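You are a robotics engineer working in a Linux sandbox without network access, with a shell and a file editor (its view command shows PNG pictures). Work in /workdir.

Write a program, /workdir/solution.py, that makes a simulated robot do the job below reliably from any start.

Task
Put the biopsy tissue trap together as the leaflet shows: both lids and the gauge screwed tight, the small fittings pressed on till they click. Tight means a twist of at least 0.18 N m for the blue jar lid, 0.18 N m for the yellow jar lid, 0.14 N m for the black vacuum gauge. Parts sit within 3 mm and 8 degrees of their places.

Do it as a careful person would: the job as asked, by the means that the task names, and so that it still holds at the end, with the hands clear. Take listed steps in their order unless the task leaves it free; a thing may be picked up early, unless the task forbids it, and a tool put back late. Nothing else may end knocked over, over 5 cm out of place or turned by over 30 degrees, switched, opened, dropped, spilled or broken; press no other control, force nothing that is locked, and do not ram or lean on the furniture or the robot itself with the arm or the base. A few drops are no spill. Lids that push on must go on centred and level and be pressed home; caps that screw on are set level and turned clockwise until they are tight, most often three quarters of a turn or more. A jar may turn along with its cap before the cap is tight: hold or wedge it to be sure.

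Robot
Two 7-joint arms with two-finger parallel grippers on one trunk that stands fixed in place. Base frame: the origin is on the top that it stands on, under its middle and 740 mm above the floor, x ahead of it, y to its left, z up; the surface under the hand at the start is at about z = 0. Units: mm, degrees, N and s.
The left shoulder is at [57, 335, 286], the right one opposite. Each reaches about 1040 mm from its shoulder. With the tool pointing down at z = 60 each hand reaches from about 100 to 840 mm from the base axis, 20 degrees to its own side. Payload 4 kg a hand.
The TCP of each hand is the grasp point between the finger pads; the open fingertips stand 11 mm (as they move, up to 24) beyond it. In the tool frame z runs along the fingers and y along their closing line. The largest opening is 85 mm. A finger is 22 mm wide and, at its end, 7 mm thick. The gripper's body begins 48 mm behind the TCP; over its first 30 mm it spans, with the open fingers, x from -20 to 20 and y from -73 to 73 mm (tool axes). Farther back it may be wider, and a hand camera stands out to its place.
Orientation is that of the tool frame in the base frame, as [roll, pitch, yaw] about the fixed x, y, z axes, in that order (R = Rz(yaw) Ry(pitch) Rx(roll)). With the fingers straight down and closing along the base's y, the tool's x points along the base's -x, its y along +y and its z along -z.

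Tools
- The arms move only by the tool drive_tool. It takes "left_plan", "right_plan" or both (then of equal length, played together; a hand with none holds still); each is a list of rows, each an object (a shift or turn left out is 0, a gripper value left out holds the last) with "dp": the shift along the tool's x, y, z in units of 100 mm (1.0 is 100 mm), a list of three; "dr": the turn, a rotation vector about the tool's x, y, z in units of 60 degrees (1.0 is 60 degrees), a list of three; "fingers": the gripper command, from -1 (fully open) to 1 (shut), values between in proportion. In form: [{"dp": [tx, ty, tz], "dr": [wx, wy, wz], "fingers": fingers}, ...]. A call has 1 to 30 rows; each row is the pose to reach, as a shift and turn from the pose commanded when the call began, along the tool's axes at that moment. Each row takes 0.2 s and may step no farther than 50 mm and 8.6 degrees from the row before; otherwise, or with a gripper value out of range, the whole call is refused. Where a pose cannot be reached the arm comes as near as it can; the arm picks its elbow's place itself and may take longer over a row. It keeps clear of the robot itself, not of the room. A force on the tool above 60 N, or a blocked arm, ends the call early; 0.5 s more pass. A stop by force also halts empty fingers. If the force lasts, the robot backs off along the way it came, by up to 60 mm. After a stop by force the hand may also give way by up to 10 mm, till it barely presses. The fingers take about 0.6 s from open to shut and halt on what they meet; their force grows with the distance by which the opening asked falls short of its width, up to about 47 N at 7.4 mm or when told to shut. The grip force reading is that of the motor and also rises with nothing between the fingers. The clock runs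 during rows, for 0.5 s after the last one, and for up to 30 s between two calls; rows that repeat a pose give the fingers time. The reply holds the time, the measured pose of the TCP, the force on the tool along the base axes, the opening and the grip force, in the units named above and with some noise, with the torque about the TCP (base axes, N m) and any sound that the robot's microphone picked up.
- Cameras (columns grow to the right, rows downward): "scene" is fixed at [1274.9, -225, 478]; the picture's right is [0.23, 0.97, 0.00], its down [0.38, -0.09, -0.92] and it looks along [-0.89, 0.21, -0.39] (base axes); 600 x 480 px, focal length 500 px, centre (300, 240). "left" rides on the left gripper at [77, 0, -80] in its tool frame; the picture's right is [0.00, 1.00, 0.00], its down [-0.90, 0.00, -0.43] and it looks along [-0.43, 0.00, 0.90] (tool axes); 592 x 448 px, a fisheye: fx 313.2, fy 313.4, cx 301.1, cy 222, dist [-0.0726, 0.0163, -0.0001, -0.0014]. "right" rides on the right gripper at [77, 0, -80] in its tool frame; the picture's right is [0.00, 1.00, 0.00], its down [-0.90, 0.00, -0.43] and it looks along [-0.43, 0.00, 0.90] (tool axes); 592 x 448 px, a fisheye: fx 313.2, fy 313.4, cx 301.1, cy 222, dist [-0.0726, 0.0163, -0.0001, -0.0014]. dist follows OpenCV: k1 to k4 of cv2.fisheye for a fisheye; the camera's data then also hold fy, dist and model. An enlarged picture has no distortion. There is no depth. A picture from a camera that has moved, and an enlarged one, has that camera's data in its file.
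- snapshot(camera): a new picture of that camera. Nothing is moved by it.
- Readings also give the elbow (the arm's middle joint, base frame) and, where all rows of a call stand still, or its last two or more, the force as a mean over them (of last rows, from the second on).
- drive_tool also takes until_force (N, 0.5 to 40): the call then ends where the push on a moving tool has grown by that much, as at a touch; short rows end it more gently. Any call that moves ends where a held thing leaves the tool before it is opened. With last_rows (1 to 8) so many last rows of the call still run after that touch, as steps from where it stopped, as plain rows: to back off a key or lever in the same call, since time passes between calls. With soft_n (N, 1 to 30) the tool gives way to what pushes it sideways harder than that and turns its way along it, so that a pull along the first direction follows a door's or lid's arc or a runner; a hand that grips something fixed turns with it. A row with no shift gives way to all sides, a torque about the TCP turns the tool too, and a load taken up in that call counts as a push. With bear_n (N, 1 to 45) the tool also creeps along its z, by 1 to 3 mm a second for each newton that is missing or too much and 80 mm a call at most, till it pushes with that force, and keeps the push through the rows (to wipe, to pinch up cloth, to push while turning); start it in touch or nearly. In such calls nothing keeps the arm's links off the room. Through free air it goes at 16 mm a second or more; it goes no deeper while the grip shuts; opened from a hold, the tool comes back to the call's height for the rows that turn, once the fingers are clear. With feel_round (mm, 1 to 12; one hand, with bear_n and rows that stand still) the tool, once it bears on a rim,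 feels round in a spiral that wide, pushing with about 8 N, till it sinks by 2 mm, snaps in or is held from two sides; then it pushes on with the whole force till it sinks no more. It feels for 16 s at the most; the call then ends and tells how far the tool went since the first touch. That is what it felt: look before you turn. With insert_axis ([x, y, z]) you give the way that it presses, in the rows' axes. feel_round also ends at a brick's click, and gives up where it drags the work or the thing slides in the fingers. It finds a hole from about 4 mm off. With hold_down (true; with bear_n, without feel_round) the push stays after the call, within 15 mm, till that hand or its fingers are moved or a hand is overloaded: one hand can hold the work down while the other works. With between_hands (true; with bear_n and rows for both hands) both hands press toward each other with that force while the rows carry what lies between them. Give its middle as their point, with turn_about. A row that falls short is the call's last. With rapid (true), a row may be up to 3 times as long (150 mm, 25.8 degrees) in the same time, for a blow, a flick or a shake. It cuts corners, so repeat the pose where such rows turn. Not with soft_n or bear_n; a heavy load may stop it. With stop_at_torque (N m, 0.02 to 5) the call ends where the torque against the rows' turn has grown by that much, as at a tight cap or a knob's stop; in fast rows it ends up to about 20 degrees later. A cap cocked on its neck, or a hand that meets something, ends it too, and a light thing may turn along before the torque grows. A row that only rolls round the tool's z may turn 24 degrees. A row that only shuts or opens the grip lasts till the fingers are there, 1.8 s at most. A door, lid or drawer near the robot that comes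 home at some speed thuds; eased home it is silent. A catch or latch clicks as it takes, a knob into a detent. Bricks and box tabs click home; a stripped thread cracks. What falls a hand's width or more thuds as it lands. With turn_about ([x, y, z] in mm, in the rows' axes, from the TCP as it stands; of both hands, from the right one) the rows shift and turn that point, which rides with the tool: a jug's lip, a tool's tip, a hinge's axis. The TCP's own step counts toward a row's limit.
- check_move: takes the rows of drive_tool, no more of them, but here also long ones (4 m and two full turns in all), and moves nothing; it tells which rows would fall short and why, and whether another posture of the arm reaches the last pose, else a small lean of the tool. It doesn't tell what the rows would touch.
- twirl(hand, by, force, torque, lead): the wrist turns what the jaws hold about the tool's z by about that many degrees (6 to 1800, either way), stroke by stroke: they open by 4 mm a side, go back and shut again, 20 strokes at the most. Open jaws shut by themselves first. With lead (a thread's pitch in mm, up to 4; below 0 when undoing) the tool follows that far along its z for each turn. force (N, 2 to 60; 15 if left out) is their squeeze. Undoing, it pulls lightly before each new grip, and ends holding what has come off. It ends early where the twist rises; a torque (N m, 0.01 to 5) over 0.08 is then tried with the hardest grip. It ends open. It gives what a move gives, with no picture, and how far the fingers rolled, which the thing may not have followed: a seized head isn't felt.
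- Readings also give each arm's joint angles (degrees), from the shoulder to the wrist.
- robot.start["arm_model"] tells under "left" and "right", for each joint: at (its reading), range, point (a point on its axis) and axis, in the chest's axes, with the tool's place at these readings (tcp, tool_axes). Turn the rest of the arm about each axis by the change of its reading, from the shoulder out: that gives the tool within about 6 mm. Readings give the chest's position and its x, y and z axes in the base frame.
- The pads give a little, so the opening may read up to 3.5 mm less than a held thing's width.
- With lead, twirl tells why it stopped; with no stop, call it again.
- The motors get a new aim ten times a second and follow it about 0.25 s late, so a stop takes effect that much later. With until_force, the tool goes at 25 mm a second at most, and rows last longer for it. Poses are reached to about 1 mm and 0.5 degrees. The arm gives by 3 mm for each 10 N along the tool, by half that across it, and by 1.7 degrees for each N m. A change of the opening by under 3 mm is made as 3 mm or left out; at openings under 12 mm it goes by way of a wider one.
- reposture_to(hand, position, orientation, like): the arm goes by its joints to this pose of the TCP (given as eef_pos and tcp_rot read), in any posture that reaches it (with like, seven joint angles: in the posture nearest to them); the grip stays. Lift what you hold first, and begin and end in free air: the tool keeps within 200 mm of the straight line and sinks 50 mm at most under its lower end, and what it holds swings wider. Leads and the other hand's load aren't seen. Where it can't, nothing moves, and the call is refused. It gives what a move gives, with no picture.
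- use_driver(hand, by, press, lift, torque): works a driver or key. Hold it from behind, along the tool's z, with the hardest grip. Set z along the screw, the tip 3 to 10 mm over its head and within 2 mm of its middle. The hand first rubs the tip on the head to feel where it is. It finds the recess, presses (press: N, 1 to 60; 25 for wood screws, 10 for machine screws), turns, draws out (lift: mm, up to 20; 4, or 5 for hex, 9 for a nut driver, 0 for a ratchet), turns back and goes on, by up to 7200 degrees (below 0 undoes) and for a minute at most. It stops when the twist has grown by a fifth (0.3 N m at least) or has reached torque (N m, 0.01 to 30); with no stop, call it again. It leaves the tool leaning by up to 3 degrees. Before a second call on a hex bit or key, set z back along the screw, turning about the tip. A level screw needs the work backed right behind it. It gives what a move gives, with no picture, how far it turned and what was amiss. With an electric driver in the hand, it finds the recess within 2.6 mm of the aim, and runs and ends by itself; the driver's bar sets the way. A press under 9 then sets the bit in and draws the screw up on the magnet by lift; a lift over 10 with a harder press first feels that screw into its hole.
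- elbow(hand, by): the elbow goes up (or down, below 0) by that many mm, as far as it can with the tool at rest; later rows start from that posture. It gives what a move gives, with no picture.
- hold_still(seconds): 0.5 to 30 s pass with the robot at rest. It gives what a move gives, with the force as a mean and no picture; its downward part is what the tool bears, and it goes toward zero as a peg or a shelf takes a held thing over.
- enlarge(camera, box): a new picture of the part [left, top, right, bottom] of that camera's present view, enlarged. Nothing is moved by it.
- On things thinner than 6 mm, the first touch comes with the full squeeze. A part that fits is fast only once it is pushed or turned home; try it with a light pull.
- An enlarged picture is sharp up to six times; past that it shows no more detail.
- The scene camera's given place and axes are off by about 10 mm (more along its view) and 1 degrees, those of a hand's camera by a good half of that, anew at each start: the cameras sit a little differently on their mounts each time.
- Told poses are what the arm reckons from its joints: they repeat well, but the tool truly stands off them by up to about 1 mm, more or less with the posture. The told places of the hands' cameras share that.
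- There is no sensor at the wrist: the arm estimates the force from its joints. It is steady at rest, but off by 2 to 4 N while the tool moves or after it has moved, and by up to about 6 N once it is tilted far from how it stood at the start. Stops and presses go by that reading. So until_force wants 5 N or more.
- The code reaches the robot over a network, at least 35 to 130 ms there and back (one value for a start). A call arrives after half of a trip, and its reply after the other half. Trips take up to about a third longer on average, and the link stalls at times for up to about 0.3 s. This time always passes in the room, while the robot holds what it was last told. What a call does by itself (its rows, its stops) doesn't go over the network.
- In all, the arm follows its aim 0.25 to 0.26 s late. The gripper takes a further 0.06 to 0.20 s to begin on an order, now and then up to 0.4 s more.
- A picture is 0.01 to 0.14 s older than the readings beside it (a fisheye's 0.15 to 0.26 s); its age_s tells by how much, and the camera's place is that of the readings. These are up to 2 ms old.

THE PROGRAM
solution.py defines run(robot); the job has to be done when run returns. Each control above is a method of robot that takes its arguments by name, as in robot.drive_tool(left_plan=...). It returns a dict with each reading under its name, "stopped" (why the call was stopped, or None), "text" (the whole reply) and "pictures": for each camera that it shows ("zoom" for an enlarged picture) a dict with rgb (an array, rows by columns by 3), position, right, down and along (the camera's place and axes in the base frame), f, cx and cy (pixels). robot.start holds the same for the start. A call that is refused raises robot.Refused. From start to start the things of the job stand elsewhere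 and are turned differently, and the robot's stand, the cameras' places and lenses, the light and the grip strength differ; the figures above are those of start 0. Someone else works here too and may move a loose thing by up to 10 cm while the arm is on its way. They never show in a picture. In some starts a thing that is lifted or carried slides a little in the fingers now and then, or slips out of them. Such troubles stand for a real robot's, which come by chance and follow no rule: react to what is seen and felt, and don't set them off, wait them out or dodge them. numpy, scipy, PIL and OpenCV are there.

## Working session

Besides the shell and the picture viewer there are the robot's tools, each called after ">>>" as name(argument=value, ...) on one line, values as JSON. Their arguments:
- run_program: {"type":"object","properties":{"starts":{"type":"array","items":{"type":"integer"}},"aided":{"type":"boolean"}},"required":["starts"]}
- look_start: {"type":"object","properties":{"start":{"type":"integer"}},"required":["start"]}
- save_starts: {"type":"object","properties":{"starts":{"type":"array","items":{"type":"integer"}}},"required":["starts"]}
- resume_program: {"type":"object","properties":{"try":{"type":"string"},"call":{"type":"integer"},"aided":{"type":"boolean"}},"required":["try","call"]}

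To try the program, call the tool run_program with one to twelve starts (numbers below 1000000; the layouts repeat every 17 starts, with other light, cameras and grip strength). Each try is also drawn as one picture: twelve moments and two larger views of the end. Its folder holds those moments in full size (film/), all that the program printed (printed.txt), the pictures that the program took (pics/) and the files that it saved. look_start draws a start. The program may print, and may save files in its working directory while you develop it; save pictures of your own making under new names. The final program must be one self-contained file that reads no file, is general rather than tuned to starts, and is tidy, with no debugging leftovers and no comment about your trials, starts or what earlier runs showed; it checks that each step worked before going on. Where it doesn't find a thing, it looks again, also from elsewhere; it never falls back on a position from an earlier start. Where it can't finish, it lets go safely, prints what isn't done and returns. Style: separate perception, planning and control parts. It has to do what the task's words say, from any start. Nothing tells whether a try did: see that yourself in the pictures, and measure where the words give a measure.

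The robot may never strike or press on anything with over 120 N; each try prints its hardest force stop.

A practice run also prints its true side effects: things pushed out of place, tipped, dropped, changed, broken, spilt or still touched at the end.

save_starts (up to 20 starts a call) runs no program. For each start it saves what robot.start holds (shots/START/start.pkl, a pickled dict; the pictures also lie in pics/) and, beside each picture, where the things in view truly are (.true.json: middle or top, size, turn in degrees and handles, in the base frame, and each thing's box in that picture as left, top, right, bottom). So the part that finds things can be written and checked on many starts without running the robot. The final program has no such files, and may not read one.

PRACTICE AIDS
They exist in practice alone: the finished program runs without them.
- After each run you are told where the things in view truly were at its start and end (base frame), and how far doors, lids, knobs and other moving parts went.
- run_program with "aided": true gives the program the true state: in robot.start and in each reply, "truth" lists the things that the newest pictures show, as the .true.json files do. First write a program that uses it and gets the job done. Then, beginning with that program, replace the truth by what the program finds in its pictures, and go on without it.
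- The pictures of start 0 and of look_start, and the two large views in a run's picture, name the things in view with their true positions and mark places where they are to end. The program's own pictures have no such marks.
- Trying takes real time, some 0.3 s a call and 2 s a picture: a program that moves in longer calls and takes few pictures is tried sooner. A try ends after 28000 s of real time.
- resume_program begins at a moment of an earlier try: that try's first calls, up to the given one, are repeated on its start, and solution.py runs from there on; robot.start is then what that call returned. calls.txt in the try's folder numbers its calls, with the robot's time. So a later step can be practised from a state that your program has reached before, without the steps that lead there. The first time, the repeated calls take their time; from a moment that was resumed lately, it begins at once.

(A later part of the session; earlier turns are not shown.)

```bash
cd /workdir && cat src/f_job.py
```

```text
# ======================================================================================
# The job
# ======================================================================================

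ATTEMPTS = 7
TIGHT = 0.4  # N m: the twist at which a cap counts as stalled, well above what the task asks
STATIONS = [(420, 400), (740, 200), (580, 150), (390, 150), (200, 170)]  # of the left camera
MORE_STATIONS = [(660, 330), (680, 50), (480, 260), (300, 300), (300, 60)]
# Bright colours are read first, so that the plain and the clear parts have few places left.
READING_ORDER = sorted(PARTS.values(), key=lambda part: (
    not part.colour, part.colour == "grey", part.name not in ("float cage", "vacuum gauge"),
    -part.shape.radius))


class Job:
    """Mounts the parts one after the other, with one hand at work and the other one parked."""

    def __init__(self, robot):
        self.link, self.scene = Link(robot), Scene()
        self.arms = {LEFT: Arm(self.link, "left", LEFT), RIGHT: Arm(self.link, "right", RIGHT)}
        self.arm = self.arms[LEFT]  # the one at work
        self.mark = 0               # how many sounds were heard before the latest part went on
        self.hold = None            # how the other one holds a jar, while it does
        self.last_seen = {}         # name: where a part that has gone missing was last

    # ---------------------------------------------------------------- moving about

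    def planner(self):
        return Planner(self.scene, load=self.arm.load, hold=self.hold)

    def travel(self, goal, opening=None):
        arm = self.arm
        widest = max(arm.opening, opening or 0)
        for leg in legs(self.planner().route(arm.side, arm.aim, goal, widest)):
            arm.move(leg, opening=opening)
            arm.lift_elbow()

    def park(self):
        self.travel(station(self.arm.side, *STATIONS[0]))

    def use(self, side):
        if side != self.arm.side:
            self.park()
            self.arm = self.arms[side]

    def view(self, point, yaw=None, opening=None, **options):
        """Takes the working hand's camera to where it looks at a point."""
        yaw = self.arm.yaw if yaw is None else yaw
        pose = self.planner().viewpoint(self.arm.side, point, yaw, opening or self.arm.opening,
                                        **options)
        if pose is None:
            raise Trouble(f"the {self.arm.name} hand has no view of {np.round(point)}")
        self.travel(pose, opening)

    def take_stations(self):
        for arm in self.arms.values():
            arm.move([arm.aim.raised(HIGH - arm.aim.p[2])])
        for side, arm in self.arms.items():
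            arm.reposture(station(side, *STATIONS[0]))

    # ---------------------------------------------------------------- getting an overview

    def overview(self, stations):
        """Pictures of the whole table, by the side of the hand that took them."""
        views = {}
        for side in (self.arm.side, -self.arm.side):
            self.use(side)
            views[side] = []
            for x, y in stations:
                self.travel(station(side, x, y), OPEN)
                views[side] += self.arm.panorama(self.scene.screens())
        return views

    def survey(self):
        """Finds the stand and the leaflet, trains both cameras, and then finds all the rest."""
        scene, views = self.scene, {LEFT: [], RIGHT: []}
        for stations in (STATIONS, MORE_STATIONS):
            for side, pictures in self.overview(stations).items():
                views[side] += pictures
                self.arms[side].camera.balance(sharp(views[side]))
            score, stand = max((find_stand(sharp(pictures)) for pictures in views.values()),
                               key=lambda result: result[0])
            if score > SURE:
                scene.stand = stand
                for side, arm in self.arms.items():
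                    calibrate(arm.camera, sharp(views[side]), stand, 0.01)
                scene.read_furniture(views[LEFT] + views[RIGHT])
            if scene.leaflet:
                break
        if scene.stand is None:
            raise Trouble("the stand was not found")
        for side in (self.arm.side, -self.arm.side):
            self.use(side)
            self.train_camera(scene.screened(sharp(views[side])))
        scene.read_furniture(views[LEFT] + views[RIGHT])
        for part in READING_ORDER:
            scene.read_part(part, scene.screened(sharp(views[LEFT] + views[RIGHT])))
        if len(scene.loose) < len(PARTS):
            self.search_table(MORE_STATIONS)

    def train_camera(self, pictures):
        """Looks at the stand from several sides to learn how the camera sits on its hand."""
        middle = self.scene.stand @ (0, 0, 15)
        ahead = bearing(middle - shoulder(self.arm.side))
        for twist, distance in ((110, 240), (55, 330), (0, 240), (-55, 330), (-110, 240)):
            self.view(middle, ahead + twist, distance=distance, slant=14, spread_by=40)
            pictures.append(self.arm.zoom(self.scene.stand @ STAND.points, 25, self.scene.screens()))
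        self.scene.stand = calibrate(self.arm.camera, pictures, self.scene.stand, 20)

    def search_table(self, stations):
        """Looks all over the table for the parts whose place is not known."""
        pictures = sharp(sum(self.overview(stations).values(), []))
        for part in READING_ORDER:
            if part.name not in self.scene.loose and part.name not in self.scene.mounted:
                self.scene.read_part(part, pictures)

    def search(self, part):
        """Looks for a missing part around its last place and, failing that, all over."""
        near = self.last_seen.get(part.name)
        if near is not None:
            pictures = []
            for twist in (50, -50):
                ahead = bearing(near - shoulder(self.arm.side))
                self.view(near * [1, 1, 0], ahead + twist, OPEN, distance=370, slant=14)
                pictures += sharp(self.arm.panorama(self.scene.screens()))
            self.scene.read_part(part, pictures, near)
        for stations in (STATIONS, MORE_STATIONS):
            if part.name not in self.scene.loose:
                self.search_table(stations)
        if part.name not in self.scene.loose:
            raise Trouble(f"the {part.name} was not found")

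    # ---------------------------------------------------------------- fetching a part

    def missing(self, part, near):
        """Notes that a part is not where it was thought to be; gives the trouble to raise."""
        self.scene.loose.pop(part.name, None)
        self.scene.mounted.pop(part.name, None)
        self.last_seen[part.name] = near
        return Trouble(f"the {part.name} is not in its place")

    def look_at(self, part, anew):
        """Corrects a loose part's pose from where the hand is; `anew` tries all of its rests."""
        pose = self.scene.loose[part.name]
        picture = self.arm.zoom(pose @ part.shape.points, 22, self.scene.screens())
        if not self.scene.check_part(part, picture, anew):
            raise self.missing(part, pose.p)

    def fetch(self, part):
        """Takes a part upright into a hand; one that has toppled is stood up first."""
        for _ in range(4):
            if part.name not in self.scene.loose:
                self.search(part)
            grip = plan_pick(self.scene, part, self.arm.side)
            self.use(grip.side)
            self.view(self.scene.loose[part.name] @ part.core, yaw_and_lean(grip.pose)[0],
                      grip.opening)
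            self.look_at(part, anew=True)
            self.scene.check_around(self.scene.loose[part.name].p,
                                    self.arm.snapshot(self.scene.screens()))
            grip = plan_pick(self.scene, part, self.arm.side)
            self.use(grip.side)
            self.take(part, grip)
            if grip.then is None:
                return
            self.put_down(grip.then)
        raise Trouble(f"the {part.name} does not stay upright")

    def take(self, part, grip):
        arm, before = self.arm, self.scene.loose[part.name]
        rise = hover_height(part, before, grip.pose)
        self.travel(backed(grip.pose, rise), grip.opening)
        self.look_at(part, anew=False)
        pose = self.scene.loose[part.name]
        tool = grip.pose.shifted((pose @ part.core) - (before @ part.core))
        arm.move([backed(tool, rise)])
        if arm.feel(tool, 10, 5.0):
            raise Trouble(f"the fingers met something on their way to the {part.name}")
        arm.centre(tool, 0.8)
        arm.grip(part, grip.width)
        held = arm.pose.inverse @ pose
        arm.part, arm.held = part, held.shifted((held @ part.core) * [0, -1, 0])
        del self.scene.loose[part.name]
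        self.last_seen[part.name] = pose.p
        arm.move([arm.aim.raised(25)], 12)

    def put_down(self, rest):
        """Sets the held part down in a free place, tilted as in `rest`."""
        arm, part = self.arm, self.arm.part
        option = plan_put_down(self.scene, part, arm.side, arm.held, rest)
        if option is None:
            raise Trouble(f"there is no room to put the {part.name} down")
        self.travel(option.pose.raised(30))
        self.measure_hold(arm.zoom(arm.pose @ arm.load, 12))
        tool = option.then @ arm.held.inverse
        arm.move([tool.raised(5)], 12)
        arm.feel(tool.raised(-1.5), 6, 2.0)
        self.scene.loose[part.name] = option.then
        arm.release(option.opening)
        arm.move([backed(arm.aim, hover_height(part, option.then, tool))], 15)

    # ---------------------------------------------------------------- mounting it

    def measure_hold(self, picture):
        """Corrects the pose of the held part in the hand, and screens it off in the picture."""
        arm = self.arm
        score, pose = find_held(arm.part, arm.pose, arm.held, picture)
        if score > LIKELY:
            arm.held = arm.pose.inverse @ pose
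        picture.screens.append((arm.part.shape, arm.pose @ arm.held))

    def locate_trap(self, pictures):
        """Corrects the pose of the stand; if the pictures don't show it, looks from farther off."""
        if self.scene.check_stand(pictures):
            return
        before = self.scene.stand
        self.view(before.p, distance=370, slant=14)
        found = self.scene.check_stand(self.arm.panorama(self.scene.screens()), reach=120)
        if not found or norm(self.scene.stand.p - before.p) > 4:
            raise Trouble("the stand is not in its place")

    def mount(self, part):
        """Sets the held part onto its place and lets go of it."""
        arm = self.arm
        option = plan_seat(self.scene, part, arm.side, arm.held)
        if option is None:
            self.put_down(Pose(p=arm.pose.p))
            raise Trouble(f"the {part.name} can't be mounted from this grip")
        spin = (self.scene.stand.inverse @ option.then).R
        for groping in (0, 2.5, 4):
            self.travel(plan_lookout(self.scene, part, arm.held, option))
            mouth = self.scene.stand @ (*part.seat[:2], part.entry)
            close = arm.zoom(np.vstack([arm.pose @ arm.load, mouth]), 30, self.scene.screens())
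            wide = arm.snapshot(self.scene.screens())
            self.measure_hold(close)
            wide.screens.append(close.screens[-1])
            self.locate_trap([close, wide])
            seat = self.scene.seat_for(part, spin, close)
            if self.insert(part, seat, groping):
                self.scene.mounted[part.name] = self.scene.stand.inverse @ seat.raised(part.travel)
                arm.release(option.opening)
                arm.move([arm.aim.raised(hover_height(part, option.then, option.pose))], 20)
                return
        self.put_down(Pose(p=arm.pose.p))
        raise Trouble(f"the {part.name} did not go onto its place")

    def insert(self, part, seat, groping):
        """Lowers the held part toward its seat; True if it has gone past the rim or pin.

        If it catches, the hand feels for the way in, at most `groping` to each side.
        """
        arm = self.arm

        def tool(height):
            return seat.raised(height - part.seat[2]) @ arm.held.inverse

        def height():
            return (arm.pose @ arm.held).p[2] - seat.p[2] + part.seat[2]

        self.travel(tool(part.entry + 14))
        arm.centre(tool(part.entry + 3))
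        engaged = max(part.entry - 3, part.lowest + 3.5)
        arm.feel(tool(part.lowest - 1.5), 7)
        if part.joint == "screw" and part.carriers:
            arm.wiggle(7, 2)
        if height() > engaged and groping:
            arm.feel_round(10, groping)
        if height() > engaged:
            arm.move([arm.aim.raised(part.entry + 8 - height())], 10)
            return False
        if height() > part.lowest + 2.5:
            arm.feel(arm.aim.raised(part.lowest - height()), 12)
        return True

    def inspect(self, part, travel=0.0):
        """Looks whether a part sits in its place, at most `travel` above it; gives its pose."""
        scene, level, askew = self.scene, self.scene.mounted[part.name], None
        for twist, slant in ((0, 6), (70, 20), (-140, 20)):
            pose = scene.stand @ level
            self.view(pose @ (0, 0, part.shape.height), self.arm.yaw + twist,
                      distance=170 + 2 * (slant - 6), slant=slant)
            close = self.arm.zoom(pose @ part.shape.points, 35, scene.screens())
            self.locate_trap([close, self.arm.snapshot(scene.screens())])
            score, pose = scene.find_mounted(part, close)
            if score < LIKELY:
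                continue
            foot = scene.stand.inverse @ pose.p
            miss = foot - part.seat
            if norm(miss[:2]) < 4.5 and miss[2] < travel + 4 and pose.tilt < 8:
                scene.mounted[part.name] = Pose(level.R, np.r_[foot[:2], level.p[2]])
                return scene.stand @ scene.mounted[part.name]
            askew = pose
        if askew is None:
            raise self.missing(part, scene.stand @ part.seat)
        del scene.mounted[part.name]
        scene.loose[part.name] = askew
        raise Trouble(f"the {part.name} sits askew")

    # ---------------------------------------------------------------- fastening it

    def press_home(self, part, pose):
        """Pushes a fitting with the shut fingertips till it has clicked."""
        arm, top, mark = self.arm, pose @ (0, 0, part.shape.height), self.mark
        if self.link.clicked_since(mark):
            return
        tool = plan_push(self.scene, part, arm.side, top, arm.yaw)
        self.travel(tool.raised(25), 0)
        arm.centre(tool.raised(5), 0.6)
        if not arm.feel(tool.raised(-5), 6, 2.0):
            raise self.missing(part, top)
        for force in (15, 25, 35, 45):
            if not self.link.clicked_since(mark):
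                arm.bear(force, more=10)
        if not self.link.clicked_since(mark):
            arm.feel(arm.aim.raised(-8), 11, 1.0)
        arm.follow([arm.aim.raised(45)], 15)
        if not self.link.clicked_since(mark):
            raise Trouble(f"the {part.name} has not clicked")

    def stroke(self, part, start, angle, push, stride, **options):
        """Grips a cap, turns it clockwise under a push, lets go and turns the hand back."""
        arm = self.arm
        arm.move([start])
        arm.grip(part, part.width)
        arm.bear(push, 5)
        went, stopped = arm.roll(angle, stride, bear_n=push, **options)
        arm.bear(2)
        arm.release(part.width + CAP_PLAY)
        arm.roll(-went, 22)
        return went, stopped

    def screw_down(self, part, pose, bearing_down=False):
        """Turns a cap from above: a lid by its thread's length, the gauge till it is tight.

        With `bearing_down`, a lid gets a few more strokes under a push that wedges its jar.
        """
        arm, opening, whole = self.arm, part.width + CAP_PLAY, 360 * part.turns
        sunk = ((self.scene.stand @ part.seat) - pose.p) * UP
        point = pose @ (0, 0, part.tips + fingertips(part.width)) + sunk
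        (first, reach), turned, stalls = plan_stroke(self.scene, part, arm.side), 0.0, 0
        if reach < 25:
            raise Trouble(f"there is no room to turn the {part.name}")

        def start():
            return tool_pose(point, first).raised(-sunk[2] * max(1 - turned / whole, 0))

        self.travel(start().raised(part.shape.height + 8), opening)
        arm.move([start()], 12)
        if bearing_down:
            for _ in range(5):
                self.stroke(part, start(), min(reach, 45), 42, 8)
        elif part.carriers:
            while turned < whole - 5:
                turned += self.stroke(part, start(), min(reach, whole - turned), 17, 15)[0]
        while stalls < 2 and not part.carriers:
            if turned > 1.6 * whole:
                raise Trouble(f"the {part.name} does not get tight")
            free = whole - 50 - turned
            angle, stride = (free, 9) if free > 20 and not stalls else (80, 3)
            went, stopped = self.stroke(part, start(), min(reach, angle), 10, stride,
                                        stop_at_torque=TIGHT)
            turned, stalls = turned + went, (stalls + 1) * (stopped and went < 12)
        arm.move([arm.aim.raised(part.shape.height + 10)], 15)
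        self.scene.mounted[part.name] = self.scene.mounted[part.name].shifted(sunk)

    @contextmanager
    def jar_held(self, jar, hold):
        """Has one hand hold a jar from the side while the other one is at work."""
        self.use(hold.side)
        self.park()
        holder, way = self.arm, way_down(hold)
        holder.reposture(way[0])
        try:
            for leg in (way[1:4], way[4:] + [backed(hold.pose, 45)]):
                holder.move(leg, opening=hold.opening)
                holder.lift_elbow()
            if holder.feel(hold.pose, 10, 5.0):
                raise Trouble(f"the fingers met something on their way to the {jar.name}")
            holder.centre(hold.pose, 0.8)
            holder.grip(jar, hold.width)
            self.arm, self.hold = self.arms[-hold.side], hold
            yield
        finally:
            self.arm, self.hold = holder, None
            holder.release(hold.opening)
            holder.follow([pose for pose in way[::-1] if pose.p[2] > holder.pose.p[2]], 25)
            holder.reposture(station(holder.side, *STATIONS[0]))

    def wind_tight(self, part):
        """Turns a lid in short strokes beside the hand that holds its jar, till it stalls."""
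        arm, start = self.arm, plan_winding(self.scene, part, self.hold)
        stroke = [start.turned(turn(z=-angle), self.hold.then.p)
                  for angle in np.linspace(0, WINDING, 16)[1:]]
        opening, turned, stalls = part.width + CAP_PLAY, 0.0, 0
        try:
            self.travel(backed(start, 45), opening)
            if arm.feel(start, 10, 5.0):
                raise Trouble(f"the fingers met something on their way to the {part.name}")
            while stalls < 2:
                if turned > 360 * part.turns + 60:
                    raise Trouble(f"the {part.name} does not get tight")
                arm.move([start])
                arm.grip(part, part.width)
                stopped = arm.follow(stroke, stop_at_torque=TIGHT) is not None
                went = norm(turn_of(arm.pose.R @ start.R.T))
                arm.release(opening)
                turned, stalls = turned + went, (stalls + 1) * (stopped and went < 12)
        finally:
            arm.release(opening)
            arm.follow([backed(arm.aim, 45)], 15)
            self.park()

    def screw_tight(self, part, pose):
        """Turns a lid or the gauge to the end of its thread."""
        self.screw_down(part, pose)
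        pose = self.inspect(part, 2 * bool(part.carriers))
        if part.carriers:
            hold = plan_hold(self.scene, part)
            if hold is None:
                self.screw_down(part, pose, bearing_down=True)
            else:
                with self.jar_held(PARTS[part.carriers[0]], hold):
                    self.wind_tight(part)
            self.inspect(part)

    # ---------------------------------------------------------------- the whole job

    def attempt(self, part):
        """Mounts a part unless it is mounted, looks at it and fastens it."""
        if part.name not in self.scene.mounted:
            if self.arm.part is None:
                self.fetch(part)
            self.mark = len(self.link.sounds)
            self.mount(part)
        if part.joint == "screw":
            self.use(max((self.arm.side, -self.arm.side),
                         key=lambda side: min(plan_stroke(self.scene, part, side)[1], 80)))
        pose = self.inspect(part, part.travel)
        if part.joint == "press":
            self.press_home(part, pose)
        if part.joint == "screw":
            self.screw_tight(part, pose)

    def complete(self, part):
        """Sees to a part, trying again after trouble; True if that has worked."""
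        for _ in range(ATTEMPTS):
            try:
                self.attempt(part)
                return True
            except Trouble as trouble:
                print(f"Trouble: {trouble}.")
                self.recover(trouble)
        return False

    def recover(self, trouble):
        """Brings the working hand back into free air after trouble."""
        arm = self.arm
        if isinstance(trouble, Slipped):
            self.missing(arm.part, (arm.pose @ arm.held).p)
            arm.part = arm.held = None
        if arm.part is None and arm.reading("finger_force") > 10 and arm.opening > 3:
            arm.release(min(arm.opening + 12, OPEN))
        arm.aim = arm.pose
        try:
            if arm.pose.p[2] < 200:
                arm.follow([backed(arm.aim, 40), backed(arm.aim, 40).raised(160 - arm.aim.p[2])], 20)
            if arm.contorted and arm.part is None:
                arm.follow([arm.aim.raised(HIGH - arm.aim.p[2])])
                arm.reposture(station(arm.side, *STATIONS[0]))
        except Slipped as slip:
            self.recover(slip)

    def withdraw(self):
        """Lets go of what is still held and takes the working hand away from the trap."""
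        for _ in range(3):
            try:
                if self.arm.part:
                    self.put_down(Pose(p=self.arm.pose.p))
                return self.park()
            except Trouble as trouble:
                self.recover(trouble)

    def run(self):
        """Does the job; gives the names of the parts that are left undone."""
        undone = list(PARTS)
        try:
            self.take_stations()
            self.survey()
            while undone and self.complete(PARTS[undone[0]]):
                del undone[0]
            # Nothing fastens the pipe, so it is looked at once more.
            if not undone and not self.complete(PARTS["link pipe"]):
                undone.append("link pipe")
            self.withdraw()
        except Trouble as trouble:
            print(f"Giving up: {trouble}.")
        return undone


def run(robot):
    undone = Job(robot).run()
    print(f"Not done: {', '.join(undone)}." if undone else "The trap is put together.")
```

```bash
cd /workdir && cat src/d_planning.py
```

```text
# ======================================================================================
# Planning
# ======================================================================================

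UPPER_ARM, FOREARM, HAND = 420.8, 314.3, 309.5
CAMERA_AT = np.array([77.0, 0.0, -80.0])
LEFT, RIGHT = 1, -1
OPEN = 85.0
HIGH = 380.0     # a height at which the hands are well above everything on the table
SIDEWAYS = 62.0  # the lean from which on a hand counts as coming from the side
CAP_PLAY = 12.0  # how much wider than a cap the fingers open between two strokes
WINDING = 30.0   # the length of a stroke beside the hand that holds the jar


def shoulder(side):
    return SHOULDER * [1, side, 1]


def tool_pose(point, yaw, pitch=0.0, roll=0.0):
    """The tool pointing down with its camera toward `yaw`; a positive pitch lifts the camera."""
    return Pose(turn(z=yaw) @ np.diag([1.0, -1, -1]) @ turn(y=pitch) @ turn(x=roll), point)


def station(side, x, y):
    """The pose from which a hand's camera looks down on a place; y counts toward its own side."""
    axes = tool_pose((0, 0, 0), 0, 10)
    return axes.shifted(np.array([x, side * y, 470.0]) - axes @ CAMERA_AT)


def yaw_and_lean(pose):
    """Splits the tool's orientation into a yaw and a following lean about a level axis."""
    axis = np.cross(UP, -pose.axis)
    lean = unit(axis) * np.degrees(np.arctan2(norm(axis), -pose.axis[2]))
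    return bearing((turn(*-lean) @ pose.R)[:, 0]), lean


def fingertips(opening):
    """How far the fingertips stand beyond the TCP."""
    return np.sqrt(57.15 ** 2 - (opening / 2 - 5.5) ** 2) - 32.9


def finger_blocks(opening):
    half, tip = opening / 2, fingertips(opening)
    return [block for side in (-1, 1) for block in (
        Block((-12, 12), (side * (half - 0.5), side * (half + 15)), (tip - 38, tip + 1)),
        Block((-20, 20), (side * half, side * (half + 33)), (tip - 60, tip - 37)))]


@lru_cache
def hand_spheres(opening):
    """Spheres (x, y, z, radius) in the tool's frame that make up the hand, and its fingers."""
    half, tip = opening / 2, fingertips(opening)
    fingers = [(9, half + 2, tip - 2, 2), (9, half + 5, tip - 2, 2), (3, half + 3.5, tip - 3.5, 3.5),
               (7.5, half + 4.5, tip - 7, 4), (9.5, half + 4, tip - 15, 2), (9.5, half + 4, tip - 27, 2)]
    fingers += [(4.5, half + 7, tip - back, 7.2) for back in (13, 22, 31)]
    links = [(6, half + 10, tip - 42, 9), (6, half + 25, tip - 51, 9), (12, half + 4, tip - 48, 8),
             (12, half / 2 + 7, -62, 9), (0, max(half + 28, 46), -56, 13), (0, 56, -76, 17),
             (0, 22, -82, 26)]
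    body = [(0, 0, -112, 42), (0, 0, -145, 46), (0, 0, -185, 47), (0, 0, -225, 47),
            (0, 0, -265, 48), (0, 0, -HAND, 55), (82, 0, -92, 22), (55, 0, -110, 15),
            (-47, 0, -83, 18), (-47, 0, -104, 18), (62, 26, -146, 29), (62, -26, -146, 29)]
    mirrors = lattice([-1, 1], [-1, 1], [1], [1])[:, None]
    return (np.vstack([np.unique((links * mirrors).reshape(-1, 4), axis=0), body]),
            (fingers * mirrors).reshape(-1, 4))


def posture(side, pose):
    """The joint angles that reach a pose with the elbow up, and the elbow's place.

    The wrist is bent down for a hand that comes from above, and up for one that comes sideways.
    """
    reach = pose.p - HAND * pose.axis - shoulder(side)
    cosine = (reach @ reach - UPPER_ARM ** 2 - FOREARM ** 2) / (2 * UPPER_ARM * FOREARM)
    bend = np.arccos(np.clip(cosine, -1, 1))
    lift = (np.arctan2(norm(reach[:2]), reach[2])
            - np.arctan2(FOREARM * np.sin(bend), UPPER_ARM + FOREARM * np.cos(bend)))
    swing, (lift, bend) = turn(z=bearing(reach)), np.degrees([lift, bend])
    wrist = (swing @ turn(y=lift + bend)).T @ pose.R @ np.diag([-1.0, -1, 1])
    way = -1 if pose.tilt < 180 - SIDEWAYS else 1
    joints = [-side * bearing(reach), lift, 0.0, bend, side * bearing(way * wrist[:, 2]),
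              way * np.degrees(np.arccos(np.clip(wrist[2, 2], -1, 1))),
              side * bearing(way * wrist[2] * [-1, 1, 1])]
    return np.array(joints), shoulder(side) + UPPER_ARM * (swing @ turn(y=lift))[:, 2]


def arm_spheres(side, pose, opening):
    """Spheres in the base frame that make up a whole arm; those of the fingers come last."""
    elbow, wrist = posture(side, pose)[1], pose.p - HAND * pose.axis
    links = np.r_[np.linspace(shoulder(side), elbow, 7)[3:], np.linspace(elbow, wrist, 6)[1:-1]]
    hand = np.vstack(hand_spheres(opening))
    return np.r_[np.c_[links, np.full(len(links), 50.0)], np.c_[pose @ hand[:, :3], hand[:, 3]]]


def strain(side, pose):
    """Zero for a comfortable pose, more near the joints' ends, infinite beyond reach."""
    joints = posture(side, pose)[0]
    swing, (bend, twist, flex, roll) = joints[0], np.abs(joints[3:])
    excess = np.array([(swing - 35) / 60, (40 - bend) / 20, (bend - 125) / 17, (twist - 80) / 60,
                       (35 - flex) / 23, (flex - 100) / 13, (roll - 100) / 45])
    return np.inf if excess.max() > 1 else 6 * np.sum(np.maximum(excess, 0) ** 2)


@dataclass
class Option:
    """A pose that one hand could take, with its opening and what speaks against it."""

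    side: int
    pose: Pose
    opening: float
    cost: float = 0.0
    then: Pose = None   # the pose that the part at hand is to be left in
    width: float = 0.0  # of what the fingers shut on


class Planner:
    """Chooses poses and routes that keep a hand, and what it holds, off the known things."""

    ROOMY = 22.0

    def __init__(self, scene, without=(), load=None, hold=None):
        """`load` has the points of a held part; `hold` is the option that the other hand keeps."""
        self.scene, self.tree = scene, cKDTree(scene.points(without), balanced_tree=False)
        self.load = np.zeros((0, 3)) if load is None else load[::max(1, len(load) // 70)]
        self.other_arm = hold and arm_spheres(hold.side, hold.pose, hold.width)

    def clearance(self, side, poses, opening, grazing=False):
        """Per pose, the smallest gap; when `grazing`, the fingers may come near the table."""
        spheres = np.array([np.r_[arm_spheres(side, pose, opening),
                                  np.pad(pose @ self.load, ((0, 0), (0, 1)))] for pose in poses])
        centres, radii = spheres[..., :3], spheres[0, :, 3]
        gaps = np.empty(centres.shape[:2])
        for group in (radii < 10, radii >= 10):
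            gaps[:, group] = self.tree.query(
                centres[:, group], distance_upper_bound=radii[group].max() + self.ROOMY)[0]
        if self.other_arm is not None:
            apart = norm(centres[:, :, None] - self.other_arm[:, :3]) - self.other_arm[:, 3]
            gaps = np.minimum(gaps, apart.min(2))
        counted = slice(-len(hand_spheres(opening)[1]) - len(self.load) if grazing else None)
        gaps[:, counted] = np.minimum(gaps[:, counted], centres[:, counted, 2] - TRAY_FLOOR)
        return np.minimum((gaps - radii).min(1), self.ROOMY)

    def choose(self, options, least=2.5, approach=(), accept=lambda option: True):
        """The best option that is in reach and clear, as are its poses `approach` farther back."""
        ranked = [(option.cost + strain(option.side, option.pose), option) for option in options]
        best, best_cost = None, np.inf
        for cost, option in sorted(ranked, key=lambda entry: entry[0]):
            if cost + 45 / self.ROOMY >= best_cost:
                break
            poses = [option.pose] + [backed(option.pose, way) for way in approach]
            gap = self.clearance(option.side, poses, option.opening, grazing=True).min()
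            if (gap >= least and cost + 45 / gap < best_cost
                    and strain(option.side, poses[-1]) < np.inf and accept(option)):
                best, best_cost = option, cost + 45 / gap
        return best

    def route(self, side, start, goal, opening):
        """Poses from start to goal that pass low over whatever is in the way."""
        best = self._over_things(side, arc(side, start, goal), opening)
        if best[0] < 0.7:
            inner = min(start.p, goal.p, key=lambda point: norm(point[:2]))
            hub = inner + 130 * heading(np.clip(bearing(inner), -45, 45))
            stops = [start, Pose(start.R, hub), Pose(goal.R, hub), goal]
            path = [pose for a, b in zip(stops, stops[1:]) for pose in arc(side, a, b)]
            best = max(best, self._over_things(side, path, opening), key=lambda entry: entry[0])
        return best[1]

    def _over_things(self, side, path, opening):
        """Lifts a path where needed; gives the share of the wanted gap that it keeps, and it."""
        way = progress(path, 1.0)
        first, last = np.maximum(self.clearance(side, [path[0], path[-1]], opening), 4) - 0.5
        wanted = np.minimum(np.minimum(first + 0.3 * way, last + 0.3 * (way[-1] - way)),
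                            self.ROOMY - 0.5)
        lifts = np.zeros(len(path))
        for k, pose in enumerate(path[1:-1], 1):
            widest = -np.inf
            for lift in np.arange(0, 400 - pose.p[2], 12):
                if lift and posture(side, pose.raised(lift))[0][3] < 15:
                    break
                gap = self.clearance(side, [pose.raised(lift)], opening)[0]
                if gap > widest + 1 or gap >= wanted[k]:
                    widest, lifts[k] = gap, lift
                if gap >= wanted[k]:
                    break
        heights = np.array([pose.p[2] for pose in path]) + lifts
        slope = np.maximum(np.abs(way - way[:, None]) - 30, 0)
        heights = (heights - 0.9 * slope).max(1)
        lifted = [pose.raised(height - pose.p[2]) for pose, height in zip(path, heights)]
        kept = (self.clearance(side, lifted, opening) / wanted).min()
        return kept, [lifted[0]] + lifted + [lifted[-1], path[-1]]

    def viewpoint(self, side, point, yaw, opening, distance=190.0, slant=6.0, spread_by=180):
        """A pose, with about that yaw, from which the hand's camera looks at a point."""
        options = []
        for twist, farther, off, pitch in lattice(np.arange(-spread_by, spread_by + 1, 20),
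                                                  [0, 50, 120], [slant, slant + 17], [0, -15, 15]):
            axes = tool_pose((0, 0, 0), yaw + twist, pitch)
            aim = CAMERA_AT + (distance + farther) * turn(y=-off)[:, 2]
            cost = abs(twist) / 25 + farther / 25 + (off - slant) / 8 + abs(pitch) / 6
            options.append(Option(side, axes.shifted(point - axes @ aim), opening, cost))
        screens = self.scene.screens() + [(block, Pose()) for block in TRUNK_SCREENS]
        probes = point + lattice([-12, 12], [-12, 12], [0])

        def in_sight(option):
            eye = option.pose @ CAMERA_AT
            return not any(solid.blocks(pose.inverse @ probes, pose.inverse @ eye).any()
                           for solid, pose in screens)

        best = self.choose(options, 12, accept=in_sight)
        return best and best.pose

    def free_places(self, near, room=42.0):
        """Places on the table or a tray with room around them, the nearest first."""
        cells = ~Plan.grown(~self.scene.table, room + 20)
        places = Plan.cells.reshape(*Plan.size, 2)[::6, ::6][cells[::6, ::6]]
        places = np.c_[places, [self.scene.floor(place) for place in places]]
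        places = places[self.tree.query(places + 8 * UP)[0] > room]
        places = places[Plan.at(self.scene.open_cells(), places)]
        return places[np.argsort(norm(places - near))]


def progress(path, lever):
    """How far along a path each of its poses lies; a degree of turn counts as `lever` mm."""
    return np.cumsum([norm(b.p - a.p) + lever * norm(turn_of(a.R.T @ b.R))
                      for a, b in zip(path[:1] + path, path)])


def legs(path):
    """Cuts a path into legs within which the elbow cannot sink far."""
    numbered = zip(progress(path, 8.0) // 480, path)
    return [[pose for _, pose in leg] for _, leg in groupby(numbered, key=lambda entry: entry[0])]


def backed(pose, way):
    """The pose that the tool comes from: back along its axis and, if it leans, higher."""
    return pose.shifted(way * unit(UP - pose.axis))


def arc(side, start, goal):
    """Poses from start to goal on a curve about the shoulder, never across the wrist's end."""
    def polar(pose):
        radial = pose.p - shoulder(side)
        yaw, lean = yaw_and_lean(pose)
        return np.r_[bearing(radial), norm(radial[:2]), pose.p[2], wrap(yaw - bearing(radial)), lean]

    first, last = polar(start), polar(goal)
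    change = np.abs(last - first)
    count = int(np.ceil(max(norm(goal.p - start.p) / 25, (change[3] + norm(change[4:])) / 12, 1)))
    poses = []
    for swing, radius, height, twist, *lean in np.linspace(first, last, count + 1):
        point = shoulder(side) * [1, 1, 0] + radius * heading(swing) + height * UP
        poses.append(tool_pose(point, swing + twist).turned(turn(*lean), point))
    return poses


def gripping(point, axes, width, overhang):
    """The tool, turned as `axes`, with its fingertips `overhang` beyond a point between them."""
    return Pose(axes.R, point + (overhang - fingertips(width)) * axes.axis)


def above(pose, openings, point, normal):
    """The pose, moved along a plane's normal just so far that the fingertips clear the plane."""
    corners = pose @ np.vstack([lattice([-11, 11], [-half - 7, half + 7], [fingertips(2 * half)])
                                for half in np.divide(openings, 2)])
    return pose.shifted(max(0.0, 1.6 - ((corners - point) @ normal).min()) * normal)


def openings(width):
    """Openings with which to come at something, each with its cost."""
    return [(min(width + 20, OPEN), 0.0), (width + 13, 1.5), (width + 8, 5.0)]


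def grips(tool, width, cost, then=None):
    """The options of either hand to take something in that pose."""
    return [Option(side, tool, opening, cost + extra, then, width)
            for side in (LEFT, RIGHT) for opening, extra in openings(width)]


def upright_grips(part, pose):
    """Ways to take a standing part from above."""
    if part.round:
        for yaw, pitch in lattice(np.arange(0, 360, 10), [0, -10, 10, -20, 20]):
            axes = tool_pose(pose.p, yaw, pitch)
            tool = gripping(pose @ (0, 0, part.tips + 5), axes, part.width, 5)
            yield from grips(above(tool, [part.width], pose.p, UP), part.width, abs(pitch) / 1.5)
        return
    leans = [0, -10, 10, -20, 20, -30, 30]
    for flip, along, pitch, roll in lattice([-90, 90], [0, -14, 14], leans, leans):
        axes = tool_pose(pose.p, flip, pitch, roll)
        tool = gripping(np.array([0, along, part.waist]), axes, part.width, part.waist - part.tips)
        yield from grips(pose @ tool, part.width, abs(along) / 3 + np.hypot(pitch, roll) / 3)


def righting_grips(part, pose, floor):
    """Ways to take a toppled part and turn it as near upright as one move can.

    The hand slants toward the part's top, so that it slants the other way afterwards.
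    """
    angle = pose.tilt - min(rest.tilt for rest in part.rests if pose.tilt - rest.tilt < 105)
    for toward in range(0, 360, 20) if abs(pose.axis[2]) > 0.98 else [bearing(pose.axis)]:
        righted = pose.turned(turn(*angle * heading(toward - 90)), pose.p)
        for slant, flipped, along in lattice(np.arange(max(angle - 58, 0), 59, 3), [0, 1], [0, 4]):
            axes = tool_pose(pose.p, toward + 180 * flipped, slant if flipped else -slant)
            tool = gripping(pose @ (0, 0, part.waist + along), axes, part.width, 7)
            tool = above(tool, [part.width], floor * UP, UP)
            if righted.tilt < 20:
                tool = above(tool, [part.width], pose.p, pose.axis)
            yield from grips(tool, part.width, max(slant, angle - slant) / 8 + along / 2, righted)


def freeing_grips(part, pose, floor):
    """Ways to lift a toppled part out of a tight spot as it lies: across it, or by its ends."""
    toward, length = bearing(pose.axis), part.shape.height
    across = [(flip, pitch, roll, pose @ (0, 0, part.waist + along), part.width, abs(along) / 2)
              for flip, pitch, roll, along in lattice(
                  [0, 180], np.arange(-24, 37, 12), [0, -7, 7, -14, 14], [0, 4, -5, -10])]
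    by_ends = [(flip, pitch, 0, pose @ (0, 0, length / 2) + aside * heading(toward + 90), length,
                4 + abs(aside) / 2)
               for flip, pitch, aside in lattice([-90, 90], np.arange(-24, 37, 12), [0, -5, 5])]
    if length > 50 or abs(pose.axis[2]) > 0.2:
        by_ends = []
    for flip, pitch, roll, point, width, cost in across + by_ends:
        tool = gripping(point, tool_pose(point, toward + flip, pitch, roll), width, 7)
        for option in grips(tool, width, cost + abs(pitch) / 6 + abs(roll) / 2, pose):
            option.pose = above(tool, [width, option.opening], floor * UP, UP)
            if option.pose.p[2] - tool.p[2] < 5:
                yield option


def hover_height(part, pose, tool):
    """How far the tool has to back off for its fingertips to be well above a part."""
    lowest = min((tool @ (side, 0, fingertips(part.width)))[2] for side in (-11, 11))
    rise = (pose @ part.shape.points)[:, 2].max() + 14 - lowest
    return max(rise / unit(UP - tool.axis)[2], 25.0)


def coaxial(part):
    """The names of the things right under a part on the trap, which the fingers come close to."""
    stacked = [name for name, other in PARTS.items() if other.seat[:2] == part.seat[:2]]
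    return ["stand", *stacked, *part.carriers]


def plan_pick(scene, part, side_at_work):
    """How to take a loose part so that it can then be mounted, or else be put down better."""
    pose = scene.loose[part.name]
    floor, planner = scene.floor(pose @ part.core), Planner(scene, [part.name])
    if pose.tilt < 20:
        kinds = [list(upright_grips(part, pose))]
    else:
        kinds = [list(righting_grips(part, pose, floor)), list(freeing_grips(part, pose, floor))]

    def useful(option):
        held = option.pose.inverse @ pose
        if option.then is None:
            return plan_seat(scene, part, option.side, held) is not None
        return plan_put_down(scene, part, option.side, held, option.then) is not None

    for options in kinds:
        for option in options:
            option.cost += option.side != side_at_work
    for least in (3.0, 0.2):
        for options in kinds:
            best = planner.choose(options, least, approach=(12, 28, 50), accept=useful)
            if best:
                return best
    raise Trouble(f"there is no way to take the {part.name}")


def plan_put_down(scene, part, side, held, rest):
    """How to set a held part down, tilted as `rest` is, in a free place not far from there."""
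    def next_grip(pose):
        axes = tool_pose(pose.p, bearing(pose.axis), -40 * (pose.tilt > 20))
        return gripping(pose @ part.core, axes, part.width, 0)

    def handy(option):
        tool = next_grip(option.then)
        return option.then.tilt < 20 or (strain(side, tool) < 3 and planner.clearance(
            side, [tool], option.opening, grazing=True)[0] > 8)

    planner, tried = Planner(scene, [part.name]), []
    opening = min(np.ptp((held @ part.shape.points)[:, 1]) + 16, OPEN)
    near = 0.7 * rest.p + 0.3 * (shoulder(side) + 430 * heading(-15 * side))
    for place in planner.free_places(near):
        if len(tried) < 30 and all(norm(place - other) > 70 for other in tried):
            tried.append(place)
            poses = [set_down(part, pose, place) for pose in spun(rest, place, range(0, 360, 20))]
            options = [Option(side, pose @ held.inverse, opening, 0.0, pose)
                       for pose in poses]
            options = [option for option in options if strain(side, option.pose) < 4]
            best = planner.choose(options, approach=(20, 50), accept=handy)
            if best:
                return best
    return None


def plan_seat(scene, part, side, held):
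    """How to hold a part where it is let go of on the trap; None if there is no way."""
    poses = [scene.stand @ Pose(turn(z=spin), (*part.seat[:2], part.lowest))
             for spin in (range(0, 360, 10) if part.round else (90, 270))]
    options = [Option(side, pose @ held.inverse, opening, cost, pose)
               for pose in poses for opening, cost in openings(part.width)]
    return Planner(scene, coaxial(part)).choose(options, approach=(20, 45))


def plan_lookout(scene, part, held, option):
    """A pose a little short of an option, from which the camera sees past the held part."""
    load, lift = held @ part.shape.points, part.entry - part.lowest
    planner = Planner(scene, load=load)
    mouth = option.then.raised(lift) @ part.shape.points[part.shape.points[:, 2] < 1.5][::5]
    in_the_way = np.vstack([load, hand_spheres(part.width)[1][:, :3]])
    best = []
    for rise, back, aside in lattice([28, 42, 60, 85], [0, 15, 30, 45, 60], [0, -25, 25]):
        tool = option.pose.raised(lift + rise).shifted(option.pose.R @ [-back, aside, 0] * [1, 1, 0])
        rays = unit(tool.inverse @ mouth - CAMERA_AT)
        hidden = (norm(np.cross((in_the_way - CAMERA_AT)[:, None], rays)).min(0) < 3).mean()
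        tight = max(10 - planner.clearance(option.side, [tool], part.width)[0], 0)
        best.append((rise + back + 1.5 * abs(aside) + 150 * hidden + 40 * tight, tool))
    return min(best, key=lambda entry: entry[0])[1]


def plan_stroke(scene, part, side):
    """The yaw at which a hand best starts to turn a cap, and how far it can turn it at once."""
    point = scene.stand @ part.seat + (part.tips + fingertips(part.width) - 4) * UP
    yaws = bearing(point - shoulder(side)) + np.arange(135, -136, -5)
    poses = [tool_pose(point, yaw) for yaw in yaws]
    gaps = Planner(scene, coaxial(part)).clearance(side, poses, part.width + CAP_PLAY, grazing=True)
    free = (gaps > 3.5) & np.isfinite([strain(side, pose) for pose in poses])
    edges = np.flatnonzero(np.diff(np.r_[False, free, False])).reshape(-1, 2)
    first, after = max(edges, key=lambda run: run[1] - run[0], default=(0, 1))
    return yaws[first], yaws[first] - yaws[after - 1]


def windings(part, hold):
    """Ways for the free hand to start a stroke on a lid: over the other's fingers, leaning away."""
    axis = hold.then.p * [1, 1, 0]
    for twist, pitch in lattice([0, -8, 8], [-20, -25, -32, 30, 35]):
        axes = tool_pose(axis, bearing(hold.pose.axis) + 180 * (pitch > 0) + WINDING / 2 + twist, pitch)
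        tool = gripping(axis + (part.seat[2] + 13) * UP, axes, part.width, 5)
        yield Option(-hold.side, tool, part.width + CAP_PLAY, abs(pitch) / 15 + abs(twist) / 2)


def plan_winding(scene, part, hold):
    """Where the free hand starts a stroke on a lid whose jar is held; None if there is no way."""
    planner = Planner(scene, coaxial(part), hold=hold)

    def can_turn(option):
        poses = [option.pose.turned(turn(z=-WINDING * share), hold.then.p) for share in (0.5, 1)]
        return (strain(option.side, poses[-1]) < np.inf
                and planner.clearance(option.side, poses, option.opening).min() >= 5)

    best = planner.choose(windings(part, hold), 5, approach=(20, 45), accept=can_turn)
    return best and best.pose


def way_down(hold):
    """The poses through which a hand comes down to the side of a jar."""
    hover = backed(hold.pose, 70)
    return [hover.raised(rise) for rise in np.linspace(HIGH - hover.p[2], 0, 8)]


def plan_hold(scene, part):
    """How a hand can hold the jar under a lid from the side; None if there is no way."""
    lid, width = scene.stand @ scene.mounted[part.name], PARTS[part.carriers[0]].width
    planner, options = Planner(scene), []
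    for side, yaw, pitch, height in lattice([LEFT, RIGHT], np.arange(0, 360, 5), [70, 65],
                                            np.arange(35, part.seat[2] - 18, 6.5)):
        point = np.r_[lid.p[:2], height]
        hold = Option(int(side), gripping(point, tool_pose(point, yaw, pitch), width, 4), 0, 0, lid, width)
        if strain(side, hold.pose) < np.inf:
            turner = min(way.cost + strain(way.side, way.pose) for way in windings(part, hold))
            options += [replace(hold, opening=opening, cost=cost + height / 10 + turner)
                        for opening, cost in openings(part.width)[:2]]

    def workable(hold):
        return (planner.clearance(hold.side, way_down(hold), hold.opening).min() > 12
                and all(strain(hold.side, pose) < np.inf for pose in way_down(hold))
                and plan_winding(scene, part, hold))

    return planner.choose(options, 4, approach=(20, 45), accept=workable)


def plan_push(scene, part, side, top, yaw):
    """The pose, with about that yaw, in which the shut fingertips touch the top of a fitting."""
    options = [Option(side, tool_pose(top + fingertips(0) * UP, yaw + twist), 0, abs(twist) / 60)
               for twist in range(-180, 180, 10)]
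    best = Planner(scene, coaxial(part)).choose(options, approach=(20, 45))
    if best is None:
        raise Trouble(f"there is no room to press the {part.name}")
    return best.pose


def set_down(part, pose, place):
    """The part, turned as in that pose, resting with its core over a place."""
    lowest = (pose @ part.shape.points)[:, 2].min()
    return pose.shifted(place - np.r_[(pose @ part.core)[:2], lowest])
```

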